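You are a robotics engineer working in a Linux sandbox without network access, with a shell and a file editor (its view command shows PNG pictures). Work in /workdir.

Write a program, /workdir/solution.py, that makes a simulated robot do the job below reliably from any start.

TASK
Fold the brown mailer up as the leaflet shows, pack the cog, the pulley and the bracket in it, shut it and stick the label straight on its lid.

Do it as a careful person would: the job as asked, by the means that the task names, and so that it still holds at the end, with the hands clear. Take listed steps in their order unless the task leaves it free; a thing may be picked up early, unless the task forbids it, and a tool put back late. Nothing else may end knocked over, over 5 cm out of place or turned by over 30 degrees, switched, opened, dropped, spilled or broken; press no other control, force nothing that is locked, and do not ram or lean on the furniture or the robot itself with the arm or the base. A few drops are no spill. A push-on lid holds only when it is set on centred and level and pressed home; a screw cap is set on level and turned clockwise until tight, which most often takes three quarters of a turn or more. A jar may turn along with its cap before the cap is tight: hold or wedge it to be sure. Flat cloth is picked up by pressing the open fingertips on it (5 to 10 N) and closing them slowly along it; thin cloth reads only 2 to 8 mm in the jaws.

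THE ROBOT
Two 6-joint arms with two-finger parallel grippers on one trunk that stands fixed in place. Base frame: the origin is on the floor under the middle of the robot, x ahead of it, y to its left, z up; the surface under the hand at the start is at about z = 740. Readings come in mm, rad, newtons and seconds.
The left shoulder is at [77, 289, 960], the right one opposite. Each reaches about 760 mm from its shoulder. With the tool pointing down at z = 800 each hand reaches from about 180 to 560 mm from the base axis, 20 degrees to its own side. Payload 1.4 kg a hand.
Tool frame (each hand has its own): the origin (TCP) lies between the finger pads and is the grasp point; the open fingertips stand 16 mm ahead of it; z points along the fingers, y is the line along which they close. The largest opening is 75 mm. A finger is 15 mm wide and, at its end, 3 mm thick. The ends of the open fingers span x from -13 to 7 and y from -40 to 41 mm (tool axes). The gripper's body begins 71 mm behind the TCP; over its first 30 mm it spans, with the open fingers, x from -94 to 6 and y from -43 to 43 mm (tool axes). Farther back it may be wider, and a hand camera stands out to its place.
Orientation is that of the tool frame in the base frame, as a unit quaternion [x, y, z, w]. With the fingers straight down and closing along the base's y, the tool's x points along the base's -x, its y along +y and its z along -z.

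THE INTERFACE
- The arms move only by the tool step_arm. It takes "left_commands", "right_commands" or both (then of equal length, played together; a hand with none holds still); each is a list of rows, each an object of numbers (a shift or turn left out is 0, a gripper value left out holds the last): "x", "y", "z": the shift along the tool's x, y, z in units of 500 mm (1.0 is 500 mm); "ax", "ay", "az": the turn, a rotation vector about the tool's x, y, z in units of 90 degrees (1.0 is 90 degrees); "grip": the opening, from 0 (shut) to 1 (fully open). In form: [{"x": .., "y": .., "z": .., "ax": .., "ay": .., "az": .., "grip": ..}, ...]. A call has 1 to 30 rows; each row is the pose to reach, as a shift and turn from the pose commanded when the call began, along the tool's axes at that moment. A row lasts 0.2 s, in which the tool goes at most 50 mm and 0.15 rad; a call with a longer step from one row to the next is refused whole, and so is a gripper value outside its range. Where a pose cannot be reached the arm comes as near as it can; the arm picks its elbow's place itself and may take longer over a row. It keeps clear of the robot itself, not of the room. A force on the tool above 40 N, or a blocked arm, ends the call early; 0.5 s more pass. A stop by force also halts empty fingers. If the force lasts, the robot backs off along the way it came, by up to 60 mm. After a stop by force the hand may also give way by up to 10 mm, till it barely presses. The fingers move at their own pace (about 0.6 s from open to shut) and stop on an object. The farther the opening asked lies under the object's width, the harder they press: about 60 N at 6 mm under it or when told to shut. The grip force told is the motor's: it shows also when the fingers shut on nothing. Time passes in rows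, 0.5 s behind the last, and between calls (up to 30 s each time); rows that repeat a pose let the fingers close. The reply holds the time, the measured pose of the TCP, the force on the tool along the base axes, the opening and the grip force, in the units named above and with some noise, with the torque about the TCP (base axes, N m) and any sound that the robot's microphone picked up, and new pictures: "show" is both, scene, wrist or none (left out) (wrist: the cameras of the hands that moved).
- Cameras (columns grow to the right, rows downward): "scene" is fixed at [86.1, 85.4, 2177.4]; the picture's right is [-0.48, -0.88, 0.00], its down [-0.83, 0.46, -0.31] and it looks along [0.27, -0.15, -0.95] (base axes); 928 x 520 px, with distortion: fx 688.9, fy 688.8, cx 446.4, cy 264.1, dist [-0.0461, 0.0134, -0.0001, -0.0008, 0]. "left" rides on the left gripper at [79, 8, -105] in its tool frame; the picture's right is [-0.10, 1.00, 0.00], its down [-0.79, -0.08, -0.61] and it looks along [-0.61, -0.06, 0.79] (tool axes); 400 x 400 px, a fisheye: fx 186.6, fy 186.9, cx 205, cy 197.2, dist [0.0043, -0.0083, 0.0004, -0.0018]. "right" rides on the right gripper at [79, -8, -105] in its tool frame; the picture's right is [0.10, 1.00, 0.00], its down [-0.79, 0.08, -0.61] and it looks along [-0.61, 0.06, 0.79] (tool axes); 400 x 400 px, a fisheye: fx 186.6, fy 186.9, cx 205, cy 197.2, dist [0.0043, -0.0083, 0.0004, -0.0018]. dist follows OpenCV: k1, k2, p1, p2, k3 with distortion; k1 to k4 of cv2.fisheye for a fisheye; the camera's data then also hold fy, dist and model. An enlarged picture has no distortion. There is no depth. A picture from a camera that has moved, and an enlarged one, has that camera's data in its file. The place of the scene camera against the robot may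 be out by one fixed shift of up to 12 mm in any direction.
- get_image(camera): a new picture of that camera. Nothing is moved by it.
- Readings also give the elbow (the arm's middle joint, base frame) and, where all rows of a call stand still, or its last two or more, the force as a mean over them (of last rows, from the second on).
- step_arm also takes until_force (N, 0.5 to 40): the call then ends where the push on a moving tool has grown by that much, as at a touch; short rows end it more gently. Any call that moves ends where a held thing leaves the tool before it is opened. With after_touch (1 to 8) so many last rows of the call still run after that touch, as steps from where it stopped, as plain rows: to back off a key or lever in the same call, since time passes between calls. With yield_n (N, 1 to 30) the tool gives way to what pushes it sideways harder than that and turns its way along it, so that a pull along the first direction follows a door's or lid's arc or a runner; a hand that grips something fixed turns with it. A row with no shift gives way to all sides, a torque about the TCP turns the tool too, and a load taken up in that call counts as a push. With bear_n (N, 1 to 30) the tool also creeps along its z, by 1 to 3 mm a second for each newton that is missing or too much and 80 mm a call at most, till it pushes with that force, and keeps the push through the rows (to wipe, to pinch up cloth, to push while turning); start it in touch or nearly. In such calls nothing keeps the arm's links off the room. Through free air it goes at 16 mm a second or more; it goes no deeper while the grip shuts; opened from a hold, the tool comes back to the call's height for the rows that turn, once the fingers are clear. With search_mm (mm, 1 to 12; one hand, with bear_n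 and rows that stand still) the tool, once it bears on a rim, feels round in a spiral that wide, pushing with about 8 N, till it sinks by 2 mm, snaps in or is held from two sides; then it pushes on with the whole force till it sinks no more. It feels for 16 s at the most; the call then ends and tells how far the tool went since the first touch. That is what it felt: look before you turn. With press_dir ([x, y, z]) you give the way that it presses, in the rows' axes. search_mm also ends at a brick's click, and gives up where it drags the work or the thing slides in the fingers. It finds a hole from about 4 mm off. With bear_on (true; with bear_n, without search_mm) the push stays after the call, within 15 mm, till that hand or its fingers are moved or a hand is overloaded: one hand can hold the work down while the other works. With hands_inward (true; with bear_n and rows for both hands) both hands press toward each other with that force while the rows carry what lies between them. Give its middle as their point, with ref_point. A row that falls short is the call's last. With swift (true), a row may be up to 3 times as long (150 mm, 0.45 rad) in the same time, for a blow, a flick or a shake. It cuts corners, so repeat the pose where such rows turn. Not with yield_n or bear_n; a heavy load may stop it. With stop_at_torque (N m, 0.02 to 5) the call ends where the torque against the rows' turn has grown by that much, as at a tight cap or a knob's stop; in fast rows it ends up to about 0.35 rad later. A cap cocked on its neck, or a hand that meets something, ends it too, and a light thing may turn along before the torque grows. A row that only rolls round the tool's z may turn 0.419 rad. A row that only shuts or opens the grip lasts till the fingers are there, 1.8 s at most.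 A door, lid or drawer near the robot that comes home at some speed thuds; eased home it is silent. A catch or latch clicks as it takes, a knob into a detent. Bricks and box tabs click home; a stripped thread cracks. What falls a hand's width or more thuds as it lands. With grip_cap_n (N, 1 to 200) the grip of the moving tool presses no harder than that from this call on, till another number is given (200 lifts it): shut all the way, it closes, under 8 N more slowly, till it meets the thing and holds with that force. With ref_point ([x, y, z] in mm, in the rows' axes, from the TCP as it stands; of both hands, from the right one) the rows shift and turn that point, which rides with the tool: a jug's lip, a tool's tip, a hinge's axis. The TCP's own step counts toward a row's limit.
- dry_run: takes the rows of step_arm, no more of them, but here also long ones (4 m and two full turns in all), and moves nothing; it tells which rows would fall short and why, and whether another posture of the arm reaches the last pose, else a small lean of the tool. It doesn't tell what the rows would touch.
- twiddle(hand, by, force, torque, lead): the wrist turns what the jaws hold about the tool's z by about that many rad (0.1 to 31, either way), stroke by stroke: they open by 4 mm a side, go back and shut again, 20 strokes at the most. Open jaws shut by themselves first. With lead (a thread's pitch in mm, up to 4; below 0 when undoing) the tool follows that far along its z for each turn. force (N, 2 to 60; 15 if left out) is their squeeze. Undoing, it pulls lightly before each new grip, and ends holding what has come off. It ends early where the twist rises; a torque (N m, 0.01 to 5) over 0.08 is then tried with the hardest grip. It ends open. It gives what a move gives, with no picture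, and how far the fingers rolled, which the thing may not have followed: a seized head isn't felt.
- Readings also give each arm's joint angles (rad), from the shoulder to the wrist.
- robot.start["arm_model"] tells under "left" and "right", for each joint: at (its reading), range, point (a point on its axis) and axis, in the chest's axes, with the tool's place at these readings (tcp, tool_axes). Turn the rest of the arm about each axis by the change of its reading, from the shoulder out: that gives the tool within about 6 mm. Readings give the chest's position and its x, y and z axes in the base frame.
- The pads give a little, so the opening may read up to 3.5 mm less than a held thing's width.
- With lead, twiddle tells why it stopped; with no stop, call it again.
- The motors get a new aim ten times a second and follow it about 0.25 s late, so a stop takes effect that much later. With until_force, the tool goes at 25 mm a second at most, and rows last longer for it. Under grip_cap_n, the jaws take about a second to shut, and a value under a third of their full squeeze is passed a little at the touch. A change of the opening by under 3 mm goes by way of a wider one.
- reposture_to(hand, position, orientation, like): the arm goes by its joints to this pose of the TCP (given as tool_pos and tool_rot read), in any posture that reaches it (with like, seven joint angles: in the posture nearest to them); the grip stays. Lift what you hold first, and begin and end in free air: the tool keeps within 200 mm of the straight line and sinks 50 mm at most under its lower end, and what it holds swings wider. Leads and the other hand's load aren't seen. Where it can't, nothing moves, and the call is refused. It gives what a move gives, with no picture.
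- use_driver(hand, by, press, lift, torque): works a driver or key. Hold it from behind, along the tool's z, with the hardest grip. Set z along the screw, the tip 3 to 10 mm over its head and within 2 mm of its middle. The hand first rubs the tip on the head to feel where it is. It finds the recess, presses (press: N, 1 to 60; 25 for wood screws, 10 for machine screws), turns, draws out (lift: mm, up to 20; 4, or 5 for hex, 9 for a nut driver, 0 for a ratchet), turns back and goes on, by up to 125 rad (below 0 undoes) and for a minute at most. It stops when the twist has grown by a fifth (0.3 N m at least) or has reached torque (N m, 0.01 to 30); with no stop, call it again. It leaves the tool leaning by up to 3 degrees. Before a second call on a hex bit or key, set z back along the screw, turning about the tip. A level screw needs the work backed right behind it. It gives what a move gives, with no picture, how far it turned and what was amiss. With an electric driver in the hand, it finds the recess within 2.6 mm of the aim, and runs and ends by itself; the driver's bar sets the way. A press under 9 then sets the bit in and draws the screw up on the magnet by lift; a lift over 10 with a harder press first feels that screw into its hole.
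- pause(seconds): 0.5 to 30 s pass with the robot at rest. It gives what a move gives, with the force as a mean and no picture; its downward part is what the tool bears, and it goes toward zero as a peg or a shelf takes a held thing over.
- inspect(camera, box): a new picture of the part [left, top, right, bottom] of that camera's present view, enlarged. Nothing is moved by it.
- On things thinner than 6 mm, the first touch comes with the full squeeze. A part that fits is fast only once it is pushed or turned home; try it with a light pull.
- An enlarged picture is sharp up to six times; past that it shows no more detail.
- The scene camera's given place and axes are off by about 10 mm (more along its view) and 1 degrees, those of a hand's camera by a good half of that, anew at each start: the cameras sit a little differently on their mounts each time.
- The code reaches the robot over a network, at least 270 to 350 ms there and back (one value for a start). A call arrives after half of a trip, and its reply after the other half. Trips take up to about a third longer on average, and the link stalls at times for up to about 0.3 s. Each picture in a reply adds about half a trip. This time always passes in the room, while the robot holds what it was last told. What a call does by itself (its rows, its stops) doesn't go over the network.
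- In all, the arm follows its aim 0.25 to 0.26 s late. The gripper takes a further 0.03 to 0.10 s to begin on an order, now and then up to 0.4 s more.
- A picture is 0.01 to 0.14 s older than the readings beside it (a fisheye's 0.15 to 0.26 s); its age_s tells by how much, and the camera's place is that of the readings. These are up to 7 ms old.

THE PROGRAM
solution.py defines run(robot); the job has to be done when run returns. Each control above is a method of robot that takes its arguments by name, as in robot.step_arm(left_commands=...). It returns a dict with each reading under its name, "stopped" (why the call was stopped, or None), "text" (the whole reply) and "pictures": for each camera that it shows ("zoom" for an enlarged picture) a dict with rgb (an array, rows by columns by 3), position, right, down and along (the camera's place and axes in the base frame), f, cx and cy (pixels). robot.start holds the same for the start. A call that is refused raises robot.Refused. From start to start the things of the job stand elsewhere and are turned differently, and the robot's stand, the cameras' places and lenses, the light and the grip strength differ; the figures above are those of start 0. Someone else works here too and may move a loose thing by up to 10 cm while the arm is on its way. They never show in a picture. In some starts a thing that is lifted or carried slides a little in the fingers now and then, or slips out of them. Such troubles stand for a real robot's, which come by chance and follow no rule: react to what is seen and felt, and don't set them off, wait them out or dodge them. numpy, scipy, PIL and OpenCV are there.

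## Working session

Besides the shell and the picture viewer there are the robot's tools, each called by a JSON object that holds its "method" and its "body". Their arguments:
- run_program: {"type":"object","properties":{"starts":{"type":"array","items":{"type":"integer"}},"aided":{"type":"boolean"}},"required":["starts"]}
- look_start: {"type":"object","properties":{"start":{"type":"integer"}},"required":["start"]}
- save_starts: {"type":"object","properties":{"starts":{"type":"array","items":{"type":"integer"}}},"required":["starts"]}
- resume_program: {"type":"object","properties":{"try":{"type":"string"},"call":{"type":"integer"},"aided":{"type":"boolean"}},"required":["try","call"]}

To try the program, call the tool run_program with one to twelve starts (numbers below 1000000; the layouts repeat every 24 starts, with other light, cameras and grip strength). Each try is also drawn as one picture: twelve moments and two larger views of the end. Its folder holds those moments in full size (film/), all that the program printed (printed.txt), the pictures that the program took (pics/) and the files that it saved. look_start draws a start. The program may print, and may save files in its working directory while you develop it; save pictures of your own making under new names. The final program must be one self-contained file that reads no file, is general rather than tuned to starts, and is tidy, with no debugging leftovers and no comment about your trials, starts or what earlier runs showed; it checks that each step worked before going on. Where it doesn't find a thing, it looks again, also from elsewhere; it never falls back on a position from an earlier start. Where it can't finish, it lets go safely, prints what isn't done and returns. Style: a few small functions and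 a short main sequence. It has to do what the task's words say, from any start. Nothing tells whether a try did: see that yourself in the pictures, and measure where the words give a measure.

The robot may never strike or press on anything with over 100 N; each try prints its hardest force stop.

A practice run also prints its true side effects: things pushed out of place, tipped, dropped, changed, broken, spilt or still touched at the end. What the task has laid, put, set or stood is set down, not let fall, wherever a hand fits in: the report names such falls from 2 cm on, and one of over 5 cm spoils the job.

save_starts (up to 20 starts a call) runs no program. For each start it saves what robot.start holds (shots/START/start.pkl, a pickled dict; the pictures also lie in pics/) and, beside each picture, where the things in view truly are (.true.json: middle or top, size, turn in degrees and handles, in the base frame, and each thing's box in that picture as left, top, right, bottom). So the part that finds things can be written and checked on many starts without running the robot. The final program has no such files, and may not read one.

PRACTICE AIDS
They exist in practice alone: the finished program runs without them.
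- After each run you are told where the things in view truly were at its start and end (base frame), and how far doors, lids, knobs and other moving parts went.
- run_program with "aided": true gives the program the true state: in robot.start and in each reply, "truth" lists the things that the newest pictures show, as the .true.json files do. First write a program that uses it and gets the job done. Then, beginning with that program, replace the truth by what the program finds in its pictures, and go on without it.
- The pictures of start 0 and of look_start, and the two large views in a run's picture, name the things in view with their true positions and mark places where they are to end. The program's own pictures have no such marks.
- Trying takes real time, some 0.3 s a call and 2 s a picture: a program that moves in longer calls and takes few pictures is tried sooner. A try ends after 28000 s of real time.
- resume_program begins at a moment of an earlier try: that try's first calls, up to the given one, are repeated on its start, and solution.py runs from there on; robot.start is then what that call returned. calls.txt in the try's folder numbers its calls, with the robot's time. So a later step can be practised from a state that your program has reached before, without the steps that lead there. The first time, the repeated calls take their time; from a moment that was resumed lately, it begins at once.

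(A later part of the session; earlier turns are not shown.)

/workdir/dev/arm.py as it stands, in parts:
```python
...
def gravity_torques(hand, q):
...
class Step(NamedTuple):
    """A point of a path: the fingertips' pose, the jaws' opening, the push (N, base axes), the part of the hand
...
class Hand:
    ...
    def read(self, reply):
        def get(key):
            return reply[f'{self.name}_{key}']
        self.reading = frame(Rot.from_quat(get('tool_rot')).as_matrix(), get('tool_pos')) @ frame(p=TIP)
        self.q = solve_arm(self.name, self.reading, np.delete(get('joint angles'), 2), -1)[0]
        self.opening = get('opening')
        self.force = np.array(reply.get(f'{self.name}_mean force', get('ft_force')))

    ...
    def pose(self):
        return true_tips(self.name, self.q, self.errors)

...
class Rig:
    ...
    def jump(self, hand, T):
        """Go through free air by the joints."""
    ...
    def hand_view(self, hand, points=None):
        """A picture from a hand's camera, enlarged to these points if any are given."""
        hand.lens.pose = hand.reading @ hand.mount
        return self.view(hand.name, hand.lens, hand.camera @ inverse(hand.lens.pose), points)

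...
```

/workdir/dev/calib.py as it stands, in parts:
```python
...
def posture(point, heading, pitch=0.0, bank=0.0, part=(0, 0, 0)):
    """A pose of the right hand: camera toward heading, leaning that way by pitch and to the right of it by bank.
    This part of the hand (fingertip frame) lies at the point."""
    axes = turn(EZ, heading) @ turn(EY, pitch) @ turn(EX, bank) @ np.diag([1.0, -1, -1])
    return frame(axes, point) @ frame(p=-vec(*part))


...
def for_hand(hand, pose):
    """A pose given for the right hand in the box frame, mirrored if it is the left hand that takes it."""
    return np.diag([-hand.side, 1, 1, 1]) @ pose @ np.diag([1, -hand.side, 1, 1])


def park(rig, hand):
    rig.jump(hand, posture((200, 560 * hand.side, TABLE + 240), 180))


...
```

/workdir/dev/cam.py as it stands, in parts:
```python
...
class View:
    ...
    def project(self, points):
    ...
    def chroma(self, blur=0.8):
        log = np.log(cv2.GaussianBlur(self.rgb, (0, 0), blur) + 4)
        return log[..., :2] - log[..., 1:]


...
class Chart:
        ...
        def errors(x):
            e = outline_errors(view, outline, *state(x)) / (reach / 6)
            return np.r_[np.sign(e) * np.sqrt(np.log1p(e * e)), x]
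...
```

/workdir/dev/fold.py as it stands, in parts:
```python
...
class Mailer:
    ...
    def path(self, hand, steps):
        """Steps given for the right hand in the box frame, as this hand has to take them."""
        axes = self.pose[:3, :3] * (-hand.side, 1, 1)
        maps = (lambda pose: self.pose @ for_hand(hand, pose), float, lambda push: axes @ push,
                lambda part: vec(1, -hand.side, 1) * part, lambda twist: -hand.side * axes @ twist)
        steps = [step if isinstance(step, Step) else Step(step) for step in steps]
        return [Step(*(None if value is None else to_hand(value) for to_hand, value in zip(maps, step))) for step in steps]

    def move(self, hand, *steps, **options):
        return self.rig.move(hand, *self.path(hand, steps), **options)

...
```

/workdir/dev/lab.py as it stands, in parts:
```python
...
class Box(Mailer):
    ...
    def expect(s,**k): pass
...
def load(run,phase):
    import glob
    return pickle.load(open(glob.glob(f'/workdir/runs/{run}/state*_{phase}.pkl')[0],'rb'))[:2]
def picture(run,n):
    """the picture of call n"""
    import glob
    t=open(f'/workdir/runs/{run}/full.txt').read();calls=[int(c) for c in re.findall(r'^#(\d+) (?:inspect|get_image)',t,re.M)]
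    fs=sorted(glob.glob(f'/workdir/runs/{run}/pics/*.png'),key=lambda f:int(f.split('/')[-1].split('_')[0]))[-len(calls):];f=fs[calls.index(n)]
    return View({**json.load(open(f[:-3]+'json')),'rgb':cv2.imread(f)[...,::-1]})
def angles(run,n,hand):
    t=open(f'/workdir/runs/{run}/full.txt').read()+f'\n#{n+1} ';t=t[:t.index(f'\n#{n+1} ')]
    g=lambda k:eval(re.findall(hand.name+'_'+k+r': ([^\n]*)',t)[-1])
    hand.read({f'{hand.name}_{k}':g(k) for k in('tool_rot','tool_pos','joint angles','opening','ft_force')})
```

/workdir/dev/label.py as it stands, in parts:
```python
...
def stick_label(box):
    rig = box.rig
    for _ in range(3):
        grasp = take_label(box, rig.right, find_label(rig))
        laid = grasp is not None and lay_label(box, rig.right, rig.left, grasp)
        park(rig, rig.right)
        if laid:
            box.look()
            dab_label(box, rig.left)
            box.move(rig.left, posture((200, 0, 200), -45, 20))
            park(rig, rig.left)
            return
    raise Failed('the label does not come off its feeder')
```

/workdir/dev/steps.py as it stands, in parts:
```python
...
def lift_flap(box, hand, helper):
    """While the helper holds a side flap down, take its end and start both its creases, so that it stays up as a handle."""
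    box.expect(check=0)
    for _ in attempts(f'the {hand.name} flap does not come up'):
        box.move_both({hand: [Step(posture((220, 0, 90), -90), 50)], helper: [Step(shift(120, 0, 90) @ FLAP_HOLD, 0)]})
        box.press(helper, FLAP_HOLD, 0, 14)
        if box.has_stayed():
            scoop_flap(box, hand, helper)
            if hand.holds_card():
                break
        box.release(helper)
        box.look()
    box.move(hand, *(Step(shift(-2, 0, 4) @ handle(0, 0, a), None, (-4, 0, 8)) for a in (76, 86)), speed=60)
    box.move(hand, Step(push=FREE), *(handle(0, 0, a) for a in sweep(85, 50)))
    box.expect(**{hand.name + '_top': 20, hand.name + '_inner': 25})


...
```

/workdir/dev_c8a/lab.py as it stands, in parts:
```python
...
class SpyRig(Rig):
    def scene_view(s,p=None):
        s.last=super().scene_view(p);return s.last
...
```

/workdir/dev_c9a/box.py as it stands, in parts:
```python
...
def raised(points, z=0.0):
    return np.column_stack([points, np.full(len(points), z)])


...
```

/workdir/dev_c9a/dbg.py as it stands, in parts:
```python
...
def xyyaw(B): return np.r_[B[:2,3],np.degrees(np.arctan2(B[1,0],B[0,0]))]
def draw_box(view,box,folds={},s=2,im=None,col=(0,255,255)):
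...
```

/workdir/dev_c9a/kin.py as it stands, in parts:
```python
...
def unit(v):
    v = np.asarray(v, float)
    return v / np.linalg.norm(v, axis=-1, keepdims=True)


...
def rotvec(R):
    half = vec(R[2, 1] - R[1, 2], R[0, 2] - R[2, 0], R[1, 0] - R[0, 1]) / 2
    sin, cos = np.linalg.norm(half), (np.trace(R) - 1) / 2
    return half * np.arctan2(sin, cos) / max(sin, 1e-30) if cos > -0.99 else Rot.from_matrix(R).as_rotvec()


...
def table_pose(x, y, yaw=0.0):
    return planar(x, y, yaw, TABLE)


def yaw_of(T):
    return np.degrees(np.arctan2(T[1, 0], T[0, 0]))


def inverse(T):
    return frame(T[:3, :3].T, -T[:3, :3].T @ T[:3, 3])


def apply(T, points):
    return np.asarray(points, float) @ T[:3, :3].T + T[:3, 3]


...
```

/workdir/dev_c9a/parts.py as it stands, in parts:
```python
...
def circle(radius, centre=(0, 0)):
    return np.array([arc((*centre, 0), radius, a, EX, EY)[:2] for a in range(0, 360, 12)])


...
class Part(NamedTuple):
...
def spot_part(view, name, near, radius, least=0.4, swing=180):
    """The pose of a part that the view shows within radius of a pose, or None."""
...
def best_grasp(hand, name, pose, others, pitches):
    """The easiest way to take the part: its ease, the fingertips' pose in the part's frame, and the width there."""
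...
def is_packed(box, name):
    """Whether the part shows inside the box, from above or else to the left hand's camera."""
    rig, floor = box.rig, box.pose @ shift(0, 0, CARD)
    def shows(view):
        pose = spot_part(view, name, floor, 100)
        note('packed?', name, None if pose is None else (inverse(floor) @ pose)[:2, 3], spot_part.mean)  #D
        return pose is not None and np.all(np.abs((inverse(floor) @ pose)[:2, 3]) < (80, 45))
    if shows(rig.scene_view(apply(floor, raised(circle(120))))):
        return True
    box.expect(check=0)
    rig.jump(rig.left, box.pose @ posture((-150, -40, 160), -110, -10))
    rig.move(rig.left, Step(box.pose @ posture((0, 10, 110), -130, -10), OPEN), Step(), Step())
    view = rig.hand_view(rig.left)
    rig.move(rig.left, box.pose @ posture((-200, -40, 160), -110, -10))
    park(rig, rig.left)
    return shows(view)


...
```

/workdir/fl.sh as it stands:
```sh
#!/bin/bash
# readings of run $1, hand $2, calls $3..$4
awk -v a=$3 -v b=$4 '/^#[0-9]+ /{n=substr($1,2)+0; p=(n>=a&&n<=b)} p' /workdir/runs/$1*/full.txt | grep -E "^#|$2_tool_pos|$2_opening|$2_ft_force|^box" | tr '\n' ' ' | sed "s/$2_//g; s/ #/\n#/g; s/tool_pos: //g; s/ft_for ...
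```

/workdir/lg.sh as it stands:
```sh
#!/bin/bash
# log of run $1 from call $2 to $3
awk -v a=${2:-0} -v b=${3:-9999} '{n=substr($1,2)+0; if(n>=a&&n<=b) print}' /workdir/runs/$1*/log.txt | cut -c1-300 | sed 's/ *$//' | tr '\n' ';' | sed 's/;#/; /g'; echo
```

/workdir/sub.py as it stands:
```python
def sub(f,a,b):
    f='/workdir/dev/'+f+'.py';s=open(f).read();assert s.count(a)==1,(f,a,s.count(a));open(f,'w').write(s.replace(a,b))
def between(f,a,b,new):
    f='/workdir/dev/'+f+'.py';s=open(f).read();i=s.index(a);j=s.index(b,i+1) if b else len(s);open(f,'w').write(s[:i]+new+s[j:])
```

View /workdir/v/a.png

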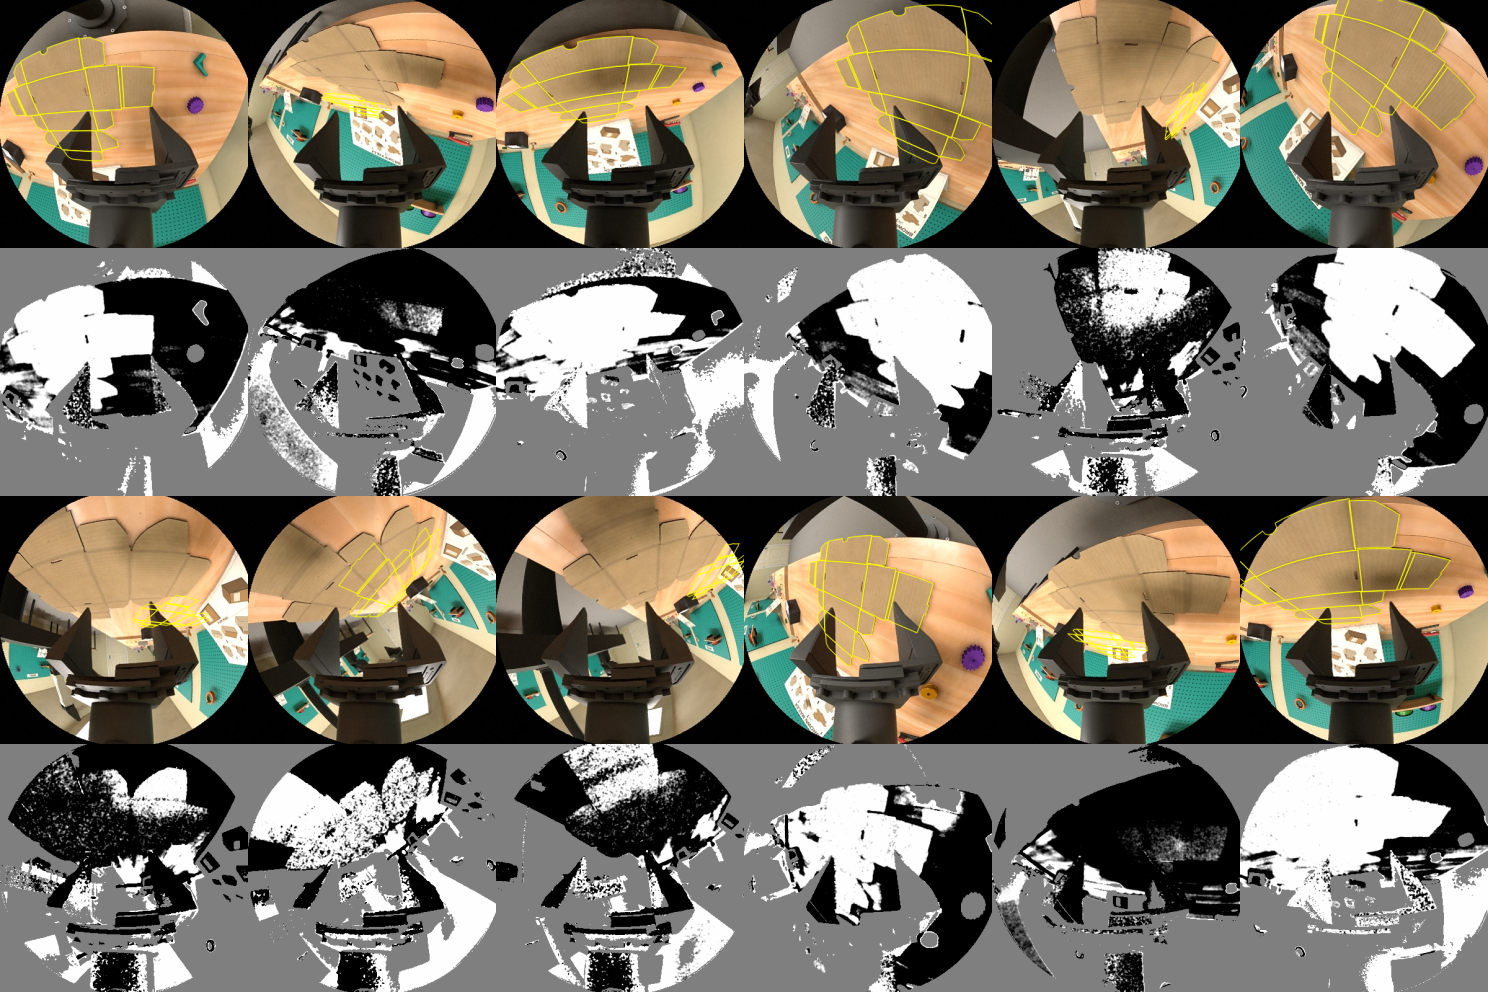

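```bash
cd /workdir; python - <<'E'
from sub import *
between('parts','    box.expect(check=0)\n    rig.jump(rig.left, box.pose @ posture((-150','    park(rig, rig.left)\n    return shows','''    aloft = posture((150, -50, 160), 0)
    rig.jump(rig.left, box.pose @ for_hand(rig.left, aloft))
    box.move(rig.left, Step(posture((-40, -32, 115), 0), OPEN), Step(), Step())
    view = rig.hand_view(rig.left, inside)
    box.move(rig.left, aloft)
''')
sub('parts','''    if shows(rig.scene_view(apply(floor, raised(circle(120))))):''','''    inside = apply(floor, raised(circle(120)))
    if shows(rig.scene_view(inside)):''')
E
./lg.sh 090_start30 40 100; ./lg.sh 090_start34 40 100; ./fl.sh 090_start34 left 58 66 150; cat > t54.py <<'E'
import sys; sys.path.insert(0,'/workdir/dev')
from lab import *
def last_calls(run,cam):
    t=open(f'runs/{run}/full.txt').read()
    return [int(n) for n in re.findall(r"^#(\d+) get_image \{'camera': '"+cam,t,re.M) if int(n)>50]
ims=[]
for run in ('090_start30','090_start34'):
    ns=last_calls(run,'left');print(ns)
    ims+=[cv2.resize(np.uint8(picture(run,n).rgb[...,::-1]),(400,400)) for n in ns[1:3]]
cv2.imwrite('v/a.png',np.hstack(ims))
E
python t54.py
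```

```text
#46 calibrated (6 6) 0.81 2.66; 46 G (4.4 -4.9 -1); 50 found bracket (-4.4 -1.6 1) 0.88; 53 table 296 604 (395 35) (405 100); 53 == survey; 56 found bracket (-4.4 -1.6 1) 0.88; 61 close look pulley ((0 0) 0) 0.86; 62 grasped 36 39; 63 aside pulley (361 219) (380 445) 39; 71 found bracket (-4.4 -1.6 1) 0.88; 72 found pulley (-3.6 -5.1) 0.56; 76 close look cog None 0.39; 81 found bracket (-4.4 -1.6 1) 0.88; 82 found pulley (-3.6 -5.1) 0.56; 86 close look cog None 0.35; 91 found bracket (-4.4 -1.6 1) 0.88; 92 found pulley (-3.6 -5.1) 0.56; 96 close look cog None 0.36;
#46 calibrated (6 6) 0.93 3.79; 46 G (1.5 -6.6 -0.5); 49 found cog (0.6 -3) 0.9; 51 found pulley (0.5 -5.1) 0.94; 53 found label (-4.3 1.3 -0.5) 0.99; 53 table 336 604 (435 25) (410 25); 53 == survey; 55 found cog (0.6 -3) 0.9; 57 found pulley (0.5 -5.1) 0.94; 61 close look cog ((-2 3) 0) 0.8; 62 grasped 41 43; 63 aside cog (640 276) (580 375) 8.21; 70 found cog (0.8 -4.8) 0.9; 72 found pulley (0.5 -5.1) 0.94; 76 close look bracket ((3 5) -12) 0.65; 77 grasped 0 6; 82 found cog (0.8 -4.8) 0.9; 84 found pulley (-0.5 -5.1) 0.94; 88 close look bracket ((7 9) 4) 0.57; 89 grasped 0 6; 94 found cog (0.8 -4.8) 0.89; 96 found pulley (0.5 -5.1) 0.94; 100 close look bracket ((-1 -2) -12) 0.74;
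#58 {1} [200.0, 560.2, 995.3] F [-0.6, -0.4, -0.8] o 71.0 box[452, 72, 741] -108 t0 
#59 reposture_to {'hand': 'left', 'position': [630.377668906815, 287.3199826619636, 862.7083391138201], 'orientation': [0.003145039996500618, 0.947721
#60 pause {'seconds': 0.5} [630.1, 285.1, 865.7] F [-0.7, -0.2, 0.2] o 71.0 box[452, 72, 741] -108 t0 
#61 get_image {'camera': 'left'} box[452, 72, 741] -108 t0 
#62 {15} [627.5, 290.9, 750.4] F [-0.8, -0.7, 0.4] o 41.2 box[452, 72, 741] -108 t0 
#63 {3} [627.4, 290.5, 786.0] F [1.7, 0.2, -1.2] o 41.2 box[452, 72, 741] -108 t0 
#64 {6} [567.4, 384.4, 786.1] F [3.0, -0.7, -0.9] o 41.2 box[452, 72, 741] -108 t0 
#65 {4} [566.0, 384.3, 749.5] F [0.1, -0.7, 1.6] o 41.2 box[452, 72, 741] -108 t0 
#66 {5} [567.0, 384.7, 750.5] F [0.8, -0.4, 0.2] o 61.2 box[452, 72, 741] -108 t0  
[61, 76, 86, 96, 106, 116, 126, 136, 146, 156, 166, 176]
[61, 76, 88, 100, 112, 122, 132, 142, 152, 162, 172, 182]
```

View /workdir/v/a.png

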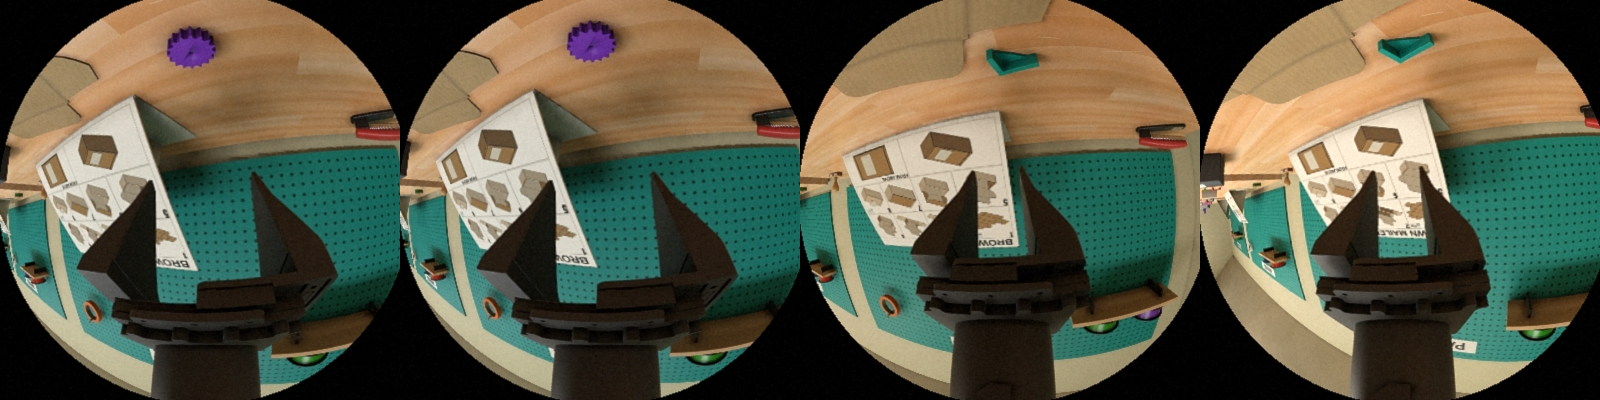

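```bash
cd /workdir; ./fl.sh 090_start34 left 74 79 150; ./fl.sh 090_start30 left 74 76 150; cat > t55.py <<'E'
import sys; sys.path.insert(0,'/workdir/dev')
from lab import *
import glob
for s in range(24):
    f=glob.glob(f'shots/{s}/pics/*scene*.true.json')
    t=json.load(open(f[0]));t=t if isinstance(t,list) else t['things']
    o=[]
    for x in t:
        if x['name'] in PARTS:
            c=np.array(x['centre'][:2]);d=np.linalg.norm(c-(60,300))
            if d>560: o.append(f"{x['name']} {c.round()} d={d:.0f} yaw={x['yaw']:.0f}")
    if o: print(s,o)
E
python t55.py
```

```text
#74 reposture_to {'hand': 'left', 'position': [707.4773443859548, 104.03690927526898, 867.7227719062897], 'orientation': [0.05307920075803322, 0.90590
#75 pause {'seconds': 0.5} [707.1, 102.4, 867.6] F [3.6, -1.6, 0.3] o 34.2 box[452, 72, 741] -108 t0 
#76 get_image {'camera': 'left'} box[452, 72, 741] -108 t0 
#77 {13} [697.7, 108.3, 757.4] F [0.7, -0.1, 0.2] o 0.0 box[452, 72, 741] -108 t0 
#78 {3} [697.6, 108.6, 757.6] F [-0.1, -0.4, -0.3] o 34.0 box[452, 72, 741] -108 t0 
#79 {5} [696.0, 108.5, 875.5] F [6.7, -1.9, -0.8] o 34.0 box[452, 72, 741] -108 t0  
#74 reposture_to {'hand': 'left', 'position': [703.6050778395842, 158.72375805205672, 862.0995648477998], 'orientation': [0.12452002356716656, 0.91750
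#75 pause {'seconds': 0.5} [701.8, 159.5, 849.9] F [5.1, -0.7, -1.5] o 71.3 box[466, -8, 741] -113 t0 
#76 get_image {'camera': 'left'} box[466, -8, 741] -113 t0  
6 ['cog [709. 154.] d=665 yaw=-139']
9 ['bracket [723. 263.] d=664 yaw=43']
10 ['cog [636. 287.] d=576 yaw=-150', 'pulley [670. 410.] d=620 yaw=-4', 'bracket [719. 119.] d=683 yaw=103']
16 ['pulley [625. 269.] d=566 yaw=-12']
17 ['cog [646. 313.] d=586 yaw=61', 'pulley [651.  72.] d=633 yaw=-144']
22 ['bracket [612. 414.] d=564 yaw=67']
```

```bash
cd /workdir; cat > t56.py <<'E'
import sys; sys.path.insert(0,'/workdir/dev')
from lab import *
ims=[]
for run,name,n,T in (('090_start30','cog',76,(709,154,0)),('090_start34','bracket',76,(719,119,103)),('090_start34','bracket',88,(719,119,103))):
    box,_=load(run,'survey');h=box.rig.left;angles(run,n-1,h);v=picture(run,n);v.pose=h.camera
    near=box.G@table_pose(*T);p=spot_part(v,name,near,70,0,12);print(name,spot_part.mean,xyyaw(inverse(near)@p),h.q,h.pose[:3,3])
    px=v.project(apply(p,(0,-13,10))).astype(int);c=v.chroma()[px[1]-3:px[1]+3,px[0]-3:px[0]+3].reshape(-1,2);print(c.mean(0),c.std(0),v.rgb[px[1],px[0]])
    part=PARTS[name];chroma=v.chroma();along = chroma @ unit(part.colour)
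    col=(along > 0.52 * np.linalg.norm(part.colour)) & (along > 0.96 * np.linalg.norm(chroma, axis=-1))
    im=np.uint8(v.rgb[...,::-1]).copy();im[col]=(255,255,255)
    im=cv2.resize(im[:100,140:260],None,fx=4,fy=4)
    for P,cl in((near,(0,255,0)),(p,(0,0,255))):
        for s in part.slices[0],part.slices[8]: cv2.polylines(im,[np.int32((v.project(apply(P,s))-(140,0)+.5)*4)],True,cl,1)
    ims.append(im)
    e,g,w=best_grasp(h,name,near,[],(-10,5,20,30,40,47,51));print('grasp',e,apply(g,PAD),yaw_of(g),np.degrees(np.arccos(-g[2,2])),w)
cv2.imwrite('v/a.png',np.hstack(ims))
E
python t56.py
```

```text
cog 0.3911547362804413 [-48.  15.   0.] [ 0.21  1.29  0.44  0.66  1.54 -0.05] [716.87 145.45 843.37]
[ 0.81 -1.12] [0.11 0.12] [ 95.  50. 134.]
grasp 0.988088089272735 [ 0.  0. 10.] 165.0 47.0 43.0
bracket 0.7278628349304199 [  0.   1. -12.] [0.33 1.29 0.42 0.57 1.73 0.13] [719.28  85.79 863.25]
[-1.95  0.17] [0.1  0.01] [ 6. 69. 58.]
grasp 0.5429313225300434 [-19.   9.  17.] 70.0 50.99999999999999 6
bracket 0.6350383758544922 [ 2.  7. -4.] [ 0.26  1.29  0.42  0.57  1.41 -0.12] [722.21  86.22 869.76]
[-1.84  0.16] [0.17 0.01] [14. 98. 83.]
grasp 0.5429313225300434 [-19.   9.  17.] 70.0 50.99999999999999 6
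```

```bash
cd /workdir; grep -A9 "^#7[45] " runs/090_start30/full.txt | cut -c1-330; grep -n "cog" runs/090_start30/printed.txt | head -5; ls runs/090_start30 | head -8; python - <<'E'
import json,glob
for s in (6,10):
    t=json.load(open(glob.glob(f'/workdir/shots/{s}/pics/*scene*.true.json')[0]));t=t if isinstance(t,list) else t['things']
    print([(x['name'],x.get('centre'),x.get('size'),x.get('yaw')) for x in t if not x['name'].startswith('brown mailer ')])
E
```

```text
#74 reposture_to {'hand': 'left', 'position': [703.6050778395842, 158.72375805205672, 862.0995648477998], 'orientation': [0.12452002356716656, 0.9175088366476286, -0.049350919526580016, 0.3744820224606627], 'like': [0.20901135003871285, 1.2597735432842865, 0.0, 0.45647034061012925, 0.6514936786431136, 1.5310005947674055, -0.0445
time: 91.0
left_tool_pos: [698.3, 144.4, 856.6]
left_tool_rot: [0.137, 0.919, -0.051, 0.367]
left_ft_force: [5.1, -2.6, 0.1]
left_ft_torque: [0.07, 0.05, 0.04]
left_opening: 71.3
left_gripper_force: 0.1
left_joint angles: [0.232, 1.274, 0.0, 0.442, 0.668, 1.534, -0.049]
left_elbow: [325.1, 237.0, 1037.1]
--
#75 pause {'seconds': 0.5}
time: 92.3
left_tool_pos: [701.8, 159.5, 849.9]
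left_tool_rot: [0.126, 0.921, -0.046, 0.365]
left_ft_force: [5.1, -0.7, -1.5]
left_mean force: [4.88, -1.07, -0.04]
left_ft_torque: [0.03, -0.01, 0.01]
left_opening: 71.3
left_gripper_force: 0.0
left_joint angles: [0.209, 1.29, 0.0, 0.435, 0.663, 1.536, -0.049]
calls.txt
film
film.png
full.txt
log.txt
pics
printed.txt
solution.py
[('brown mailer', [466.0, -8.0, 741.0], [186.0, 103.0, 3.0], -113.0), ('cog', [709.0, 154.0, 748.0], [43.0, 43.0, 16.0], -139.0), ('pulley', [354.0, 224.0, 748.0], [38.0, 36.0, 16.0], 31.0), ('bracket', [581.0, 324.0, 748.0], [44.0, 32.0, 16.0], 96.0), ('label', [558.0, -283.0, 815.0], [60.0, 80.0, 0.0], -103.0)]
[('brown mailer', [452.0, 72.0, 741.0], [186.0, 103.0, 3.0], -108.0), ('cog', [636.0, 287.0, 748.0], [43.0, 43.0, 16.0], -150.0), ('pulley', [670.0, 410.0, 748.0], [38.0, 36.0, 16.0], -4.0), ('bracket', [719.0, 119.0, 748.0], [44.0, 32.0, 16.0], 103.0), ('label', [551.0, -453.0, 815.0], [60.0, 80.0, 0.0], -78.0)]
```

View /workdir/v/a.png

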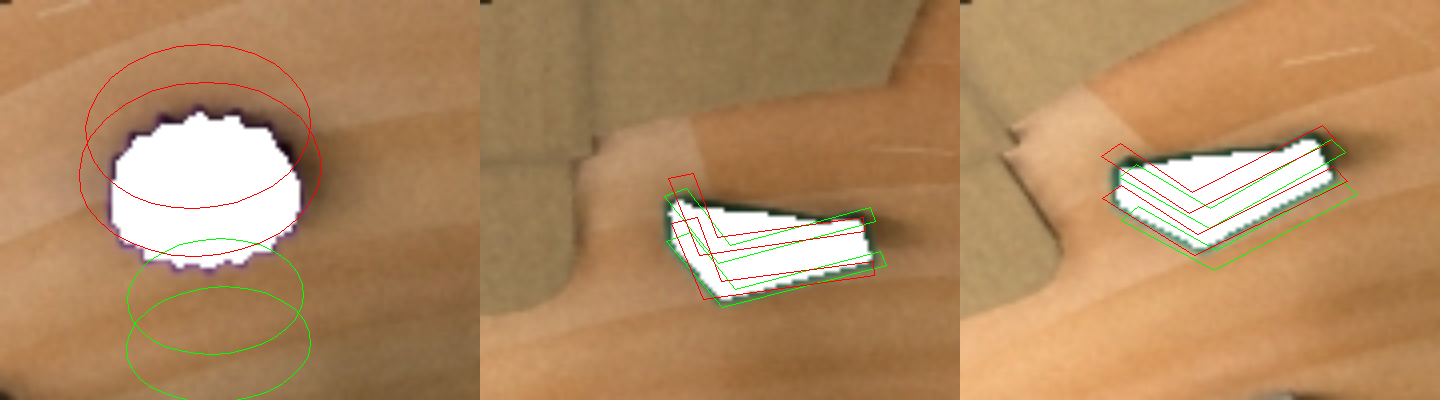

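```bash
cd /workdir; cat > t57.py <<'E'
import sys; sys.path.insert(0,'/workdir/dev')
from lab import *
run='090_start30'
box,_=load(run,'survey');h=box.rig.left;angles(run,75,h);v=picture(run,76);v.pose=h.camera
a=draw_box(v,box.pose,s=1)
s=picture(run,69);s.pose=box.rig.scene_error@s.pose
b=np.uint8(s.rgb[...,::-1]).copy()
for p in (apply(box.G,(709,154,748)),h.pose[:3,3]): cv2.circle(b,tuple(np.int32(s.project(p))),5,(0,255,0),1)
b=cv2.resize(b,None,fx=400/b.shape[0],fy=400/b.shape[0])
cv2.imwrite('v/a.png',np.hstack([a,b]))
E
python t57.py; grep -i "cog" runs/090_start30/*.txt | cut -c1-200 | grep -v "log.txt" | head
```

```text
(no output)
```

View /workdir/v/a.png

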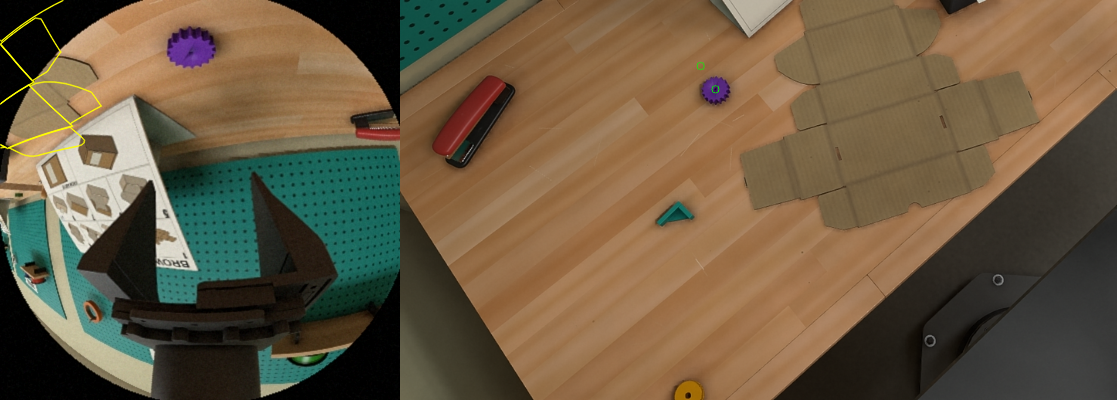

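```bash
cd /workdir; cat > t58.py <<'E'
import sys; sys.path.insert(0,'/workdir/dev')
from lab import *
for run,ns in (('090_start30',(7,10,13,16,19,22,61,76,86,96,106)),('090_start34',(10,76))):
  box,_=load(run,'survey');h=box.rig.left
  print(np.round(h.errors[1:4],3).tolist())
  for n in ns:
    angles(run,n-1,h);v=picture(run,n);d=inverse(v.pose)@h.camera;d2=inverse(v.pose)@h.reading@h.mount
    print(n,h.q,gravity_torques('left',h.q)[1:5],'model-nominal',np.degrees(rotvec(d[:3,:3])),'nominal',d2[:3,3],np.degrees(rotvec(d2[:3,:3])))
E
python t58.py; grep -A3 "^#76 " runs/090_start30/full.txt | cut -c1-300
```

```text
[[0.008, -0.008, 0.002, -0.054, 0.015, 0.017], [-0.0, 0.001, 0.0, 0.001, 0.004, -0.0], [-0.0, -0.0, 0.0, 0.001, 0.001, -0.0]]
#76 get_image {'camera': 'left'}
taken
box[466, -8, 741] -113 t0 
#77 step_arm {'left_commands': 2}Traceback (most recent call last):
  File "/workdir/t58.py", line 7, in <module>
    angles(run,n-1,h);v=picture(run,n);d=inverse(v.pose)@h.camera;d2=inverse(v.pose)@h.reading@h.mount
                        ~~~~~~~^^^^^^^
  File "/workdir/dev/lab.py", line 71, in picture
    fs=sorted(glob.glob(f'/workdir/runs/{run}/pics/*.png'),key=lambda f:int(f.split('/')[-1].split('_')[0]))[-len(calls):];f=fs[calls.index(n)]
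                                                                                                                                ~~~~~~~~~~~^^^
ValueError: 7 is not in list
```

```bash
cd /workdir; sed -i 's/(7,10,13,16,19,22,61/(8,11,14,17,20,23,61/; s/(10,76)/(11,76)/' t58.py; python t58.py
```

```text
[[0.008, -0.008, 0.002, -0.054, 0.015, 0.017], [-0.0, 0.001, 0.0, 0.001, 0.004, -0.0], [-0.0, -0.0, 0.0, 0.001, 0.001, -0.0]]
8 [0.33 0.7  1.33 1.11 1.57 0.32] [10.65  5.11  0.02 -0.  ] model-nominal [-2.98 -0.34 -0.29] nominal [ 0.22 -0.25  0.16] [-0.02 -0.06  0.03]
11 [ 0.27  0.09  2.55 -0.32  1.24  0.21] [5.73 4.97 1.45 0.19] model-nominal [-2.53 -0.9   0.16] nominal [ 0.58 -0.49  0.72] [ 0.09 -0.12  0.08]
14 [0.91 0.41 1.91 0.53 2.19 0.88] [ 8.55  5.11  0.54 -0.48] model-nominal [-2.21 -0.62 -3.03] nominal [ 0.18 -0.14  0.08] [ 0.05 -0.06 -0.03]
17 [0.48 0.7  1.54 0.42 0.94 0.42] [11.15  5.59  0.85  0.45] model-nominal [-1.86 -1.27  0.82] nominal [ 0.53 -0.69  0.96] [-0.01  0.01  0.12]
20 [ 0.61  0.36  1.97  0.36  1.26 -0.84] [8.48 5.41 0.87 0.24] model-nominal [-0.94  1.    1.78] nominal [1.86 0.18 1.02] [ 0.13 -0.1   0.09]
23 [0.16 0.69 1.56 0.56 0.95 0.7 ] [10.83  5.33  0.61  0.47] model-nominal [-1.71 -1.77  0.59] nominal [ 0.49 -0.44  0.32] [ 0.1  -0.12  0.14]
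61 [ 0.24 -0.15  2.55  0.1   1.55 -0.03] [4.28 5.56 1.22 0.01] model-nominal [-2.81  0.21 -0.14] nominal [ 0.11 -0.08  0.45] [ 0.14 -0.05 -0.02]
76 [ 0.21  1.29  0.44  0.66  1.54 -0.05] [14.88  6.59  1.39  0.02] model-nominal [-2.49  0.19 -0.14] nominal [0.54 0.01 0.23] [ 0.02 -0.05  0.05]
86 [ 0.21  1.31  0.4   0.69  1.53 -0.04] [14.91  6.56  1.37  0.03] model-nominal [-2.38  0.26 -0.11] nominal [0.17 0.24 0.13] [0.12 0.04 0.04]
96 [ 0.21  1.3   0.42  0.68  1.54 -0.05] [14.9   6.57  1.37  0.02] model-nominal [-2.5   0.29 -0.05] nominal [ 0.13 -0.12  0.57] [0.   0.06 0.13]
106 [ 0.21  1.3   0.42  0.67  1.53 -0.05] [14.9   6.59  1.39  0.03] model-nominal [-2.94  0.25  0.04] nominal [0.42 2.44 1.45] [-0.44  0.03  0.22]
[[0.011, -0.001, 0.008, -0.055, 0.025, 0.017], [0.0, 0.001, 0.001, 0.002, 0.003, 0.0], [0.0, 0.0, 0.0, 0.001, 0.0, -0.0]]
11 [-0.02  0.06  2.55 -0.19  1.03 -0.02] [5.4  4.88 1.25 0.33] model-nominal [-2.94 -0.32  1.86] nominal [ 0.16 -0.12  0.32] [ 0.06 -0.05  0.05]
76 [0.33 1.29 0.42 0.57 1.73 0.13] [15.02  6.72  1.52 -0.09] model-nominal [-3.8   0.71  0.18] nominal [-0.06  2.89  1.2 ] [-0.45  0.11 -0.05]
```

```bash
cd /workdir; cat > t59.py <<'E'
import sys; sys.path.insert(0,'/workdir/dev')
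from lab import *
run='090_start30'
box,_=load(run,'survey');h=box.rig.left
near=box.G@table_pose(709,154)
for n in (76,86,96,106,116,126,136):
    angles(run,n-1,h);v=picture(run,n);q=h.q.copy();v.pose=h.camera
    p=spot_part(v,'cog',near,90,-1);print(n,xyyaw(inverse(near)@p)[:2],round(spot_part.mean,2),end=' | ')
n=76;angles(run,n-1,h);v=picture(run,n);q=h.q.copy();ims=[]
for j in (1,2,3):
    best=None
    for d in np.radians(np.arange(-12,12.1,.5)):
        h.q=q+d*np.eye(6)[j];v.pose=h.camera;e=np.linalg.norm(v.project(apply(near,(0,0,8)))-(191,47))
        if best is None or e<best[0]: best=(e,d)
    h.q=q+best[1]*np.eye(6)[j];v.pose=h.camera;spot_part(v,'cog',near,90,-1);print(j,best[0],np.degrees(best[1]),spot_part.mean);ims.append(draw_box(v,box.pose,s=2)[:360,:480])
cv2.imwrite('v/a.png',np.hstack(ims))
E
python t59.py
```

```text
76 [-41.  13.] 0.38 | 86 [-62.  19.] 0.3 | 96 [-56.  19.] 0.32 | 106 [-31.   8.] 0.46 | 116 [-32.   9.] 0.49 | 126 [-74.  22.] 0.29 | 136 [-45.  14.] 0.43 | 1 2.521369167453652 -3.5 0.9751162528991699
2 2.1364146115603524 -4.0 0.8671021461486816
3 3.843280599391769 -5.5 0.6590920686721802
```

```bash
cd /workdir; awk '/^#[0-9]+ /{n=substr($1,2)+0; p=(n>=73&&n<=78)||(n>=84&&n<=87)||(n>=124&&n<=127)} p' runs/090_start30/full.txt | grep -E "^#|^time|left_tool_pos|left_ft_force|left_joint" | cut -c1-75 | tr '\n' ' ' | sed 's/ #/\n#/g; s/left_//g'; python - <<'E'
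import sys; sys.path.insert(0,'/workdir/dev')
import glob,json
for f in sorted(glob.glob('/workdir/runs/090_start30/pics/*left.json'))[6:11]: 
    j=json.load(open(f));print(f[-14:],j['position'],j.get('age_s'))
E
```

```text
#73 step_arm {'commands': 1} time: 89.2 tool_pos: [194.2, 552.0, 997.8] ft_force: [-0.7, -0.3, 0.4] joint angles: [-0.963, 0.188, 0.0, 1.552, 1.454, 1.555, -0.963]
#74 reposture_to {'hand': 'left', 'position': [703.6050778395842, 158.72375 time: 91.0 tool_pos: [698.3, 144.4, 856.6] ft_force: [5.1, -2.6, 0.1] joint angles: [0.232, 1.274, 0.0, 0.442, 0.668, 1.534, -0.049]
#75 pause {'seconds': 0.5} time: 92.3 tool_pos: [701.8, 159.5, 849.9] ft_force: [5.1, -0.7, -1.5] joint angles: [0.209, 1.29, 0.0, 0.435, 0.663, 1.536, -0.049]
#76 get_image {'camera': 'left'}
#77 step_arm {'commands': 2} time: 94.0 tool_pos: [705.4, 159.0, 878.7] ft_force: [-0.2, -0.2, -0.5] joint angles: [0.209, 1.244, 0.0, 0.431, 0.674, 1.534, -0.049]
#78 reposture_to {'hand': 'left', 'position': [193.50849808810702, 551.5680 time: 95.9 tool_pos: [194.2, 554.3, 998.6] ft_force: [-0.7, -0.7, 1.1] joint angles: [-0.958, 0.173, 0.0, 1.567, 1.429, 1.571, -0.96]
#84 reposture_to {'hand': 'left', 'position': [703.6097558573122, 158.72267 time: 101.5 tool_pos: [696.7, 141.7, 856.8] ft_force: [0.0, -0.8, -0.7] joint angles: [0.236, 1.283, 0.0, 0.419, 0.686, 1.527, -0.045]
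#85 pause {'seconds': 0.5} time: 102.8 tool_pos: [700.2, 159.9, 845.9] ft_force: [4.3, -0.8, 0.6] joint angles: [0.208, 1.306, 0.0, 0.412, 0.684, 1.525, -0.045]
#86 get_image {'camera': 'left'}
#87 step_arm {'commands': 2} time: 104.5 tool_pos: [702.8, 158.6, 878.5] ft_force: [2.0, 0.3, -0.2] joint angles: [0.208, 1.222, 0.0, 0.475, 0.656, 1.529, -0.045]
#124 reposture_to {'hand': 'left', 'position': [703.6097558765135, 158.7226 time: 143.8 tool_pos: [699.2, 144.4, 863.4] ft_force: [-4.3, 0.6, 1.9] joint angles: [0.234, 1.278, 0.0, 0.41, 0.688, 1.539, -0.045]
#125 pause {'seconds': 0.5} time: 145.1 tool_pos: [700.9, 160.2, 845.8] ft_force: [3.6, -1.0, -0.9] joint angles: [0.209, 1.319, 0.0, 0.384, 0.698, 1.538, -0.045]
#126 get_image {'camera': 'left'}
#127 step_arm {'commands': 2} time: 147.0 tool_pos: [703.1, 158.5, 877.7] ft_force: [-6.3, 2.3, -0.1] joint angles: [0.211, 1.227, 0.0, 0.468, 0.658, 1.538, -0.045] /027_left.json [388.8, 151.6, 946.6] 0.197
/071_left.json [230.9, 269.7, 898.5] 0.196
/090_left.json [578.9, 202.2, 871.9] 0.209
/102_left.json [577.9, 203.2, 869.4] 0.182
/114_left.json [577.9, 202.3, 870.2] 0.176
```

```bash
cd /workdir; tail -4 runs/090_start35/log.txt | cut -c1-600; tail -22 runs/090_start35/full.txt | grep -E "^#|tool_pos|joint|elbow" ; grep -h "label way\|in hand\|tucked" runs/090_*/log.txt | cut -c1-100 | tr '\n' ';'
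```

```text
#509 close look ((1.6 0) -0) 0.94
#514 in hand ((2.4 0.8) -0) 0.89
#515 lay_label LI=90  !lid+8 !tuck-30 
#524 FAIL main:93 labelling label:122 stick_label calib:82 park arm:223 jump dbg:39 call robot_link:67 call robot_link:53 _answer Refused: it found no way there; nothing moved 
#524 step_arm {'left_commands': 3}
left_tool_pos: [433.4, 7.5, 842.0]
left_joint angles: [0.567, 0.707, 0.0, 1.443, 0.696, 1.089, -0.899]
left_elbow: [221.9, 196.9, 1161.0]
right_tool_pos: [362.3, -107.5, 917.7]
right_joint angles: [0.977, 0.532, 0.0, 1.744, 0.925, 2.519, -0.325]
right_elbow: [146.0, -172.0, 1187.9]
left joints allow a turn about the tool's z of: [1.047, -2.967]
#466 tucked (-4.1 0.2 -3.2) 38 lid=77 tuck=98;#481 label way 35 30 90 -0.1;#490 in hand ((2.4 -1.6) 0) 0.86;#442 tucked (-3.4 1 -3.8) 38 LT=91 X=419 lid=78 tuck=98;#459 label way 45 15 -90 0.55;#468 in hand ((2.4 1.6) -0) 0.94;#502 tucked (-3.5 2.7 -4.5) 41 LW=89 RW=89 front=83 lid=77 tuck=98;#517 label way 35 0 -90 0.58;#526 in hand ((2.4 -2.4) -0) 0.91;#463 tucked (-4 2.8 -4.4) 37 front=83 lid=78 tuck=97;#478 label way 35 45 90 0.37;#487 in hand ((4 0.8) 0) 0.85;#490 tucked (-3.3 2.9 -3.7) 38 lid=77 tuck=98;#505 label way 35 -30 -90 0.02;#514 in hand ((2.4 0.8) -0) 0.89;#465 tucked (-0.6 0.9 -2.4) 41 X=391 front=83 lid=77 tuck=98;#480 label way 35 15 -90 0.65;#489 in hand ((4 0.8) -0.5) 0.92;
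```

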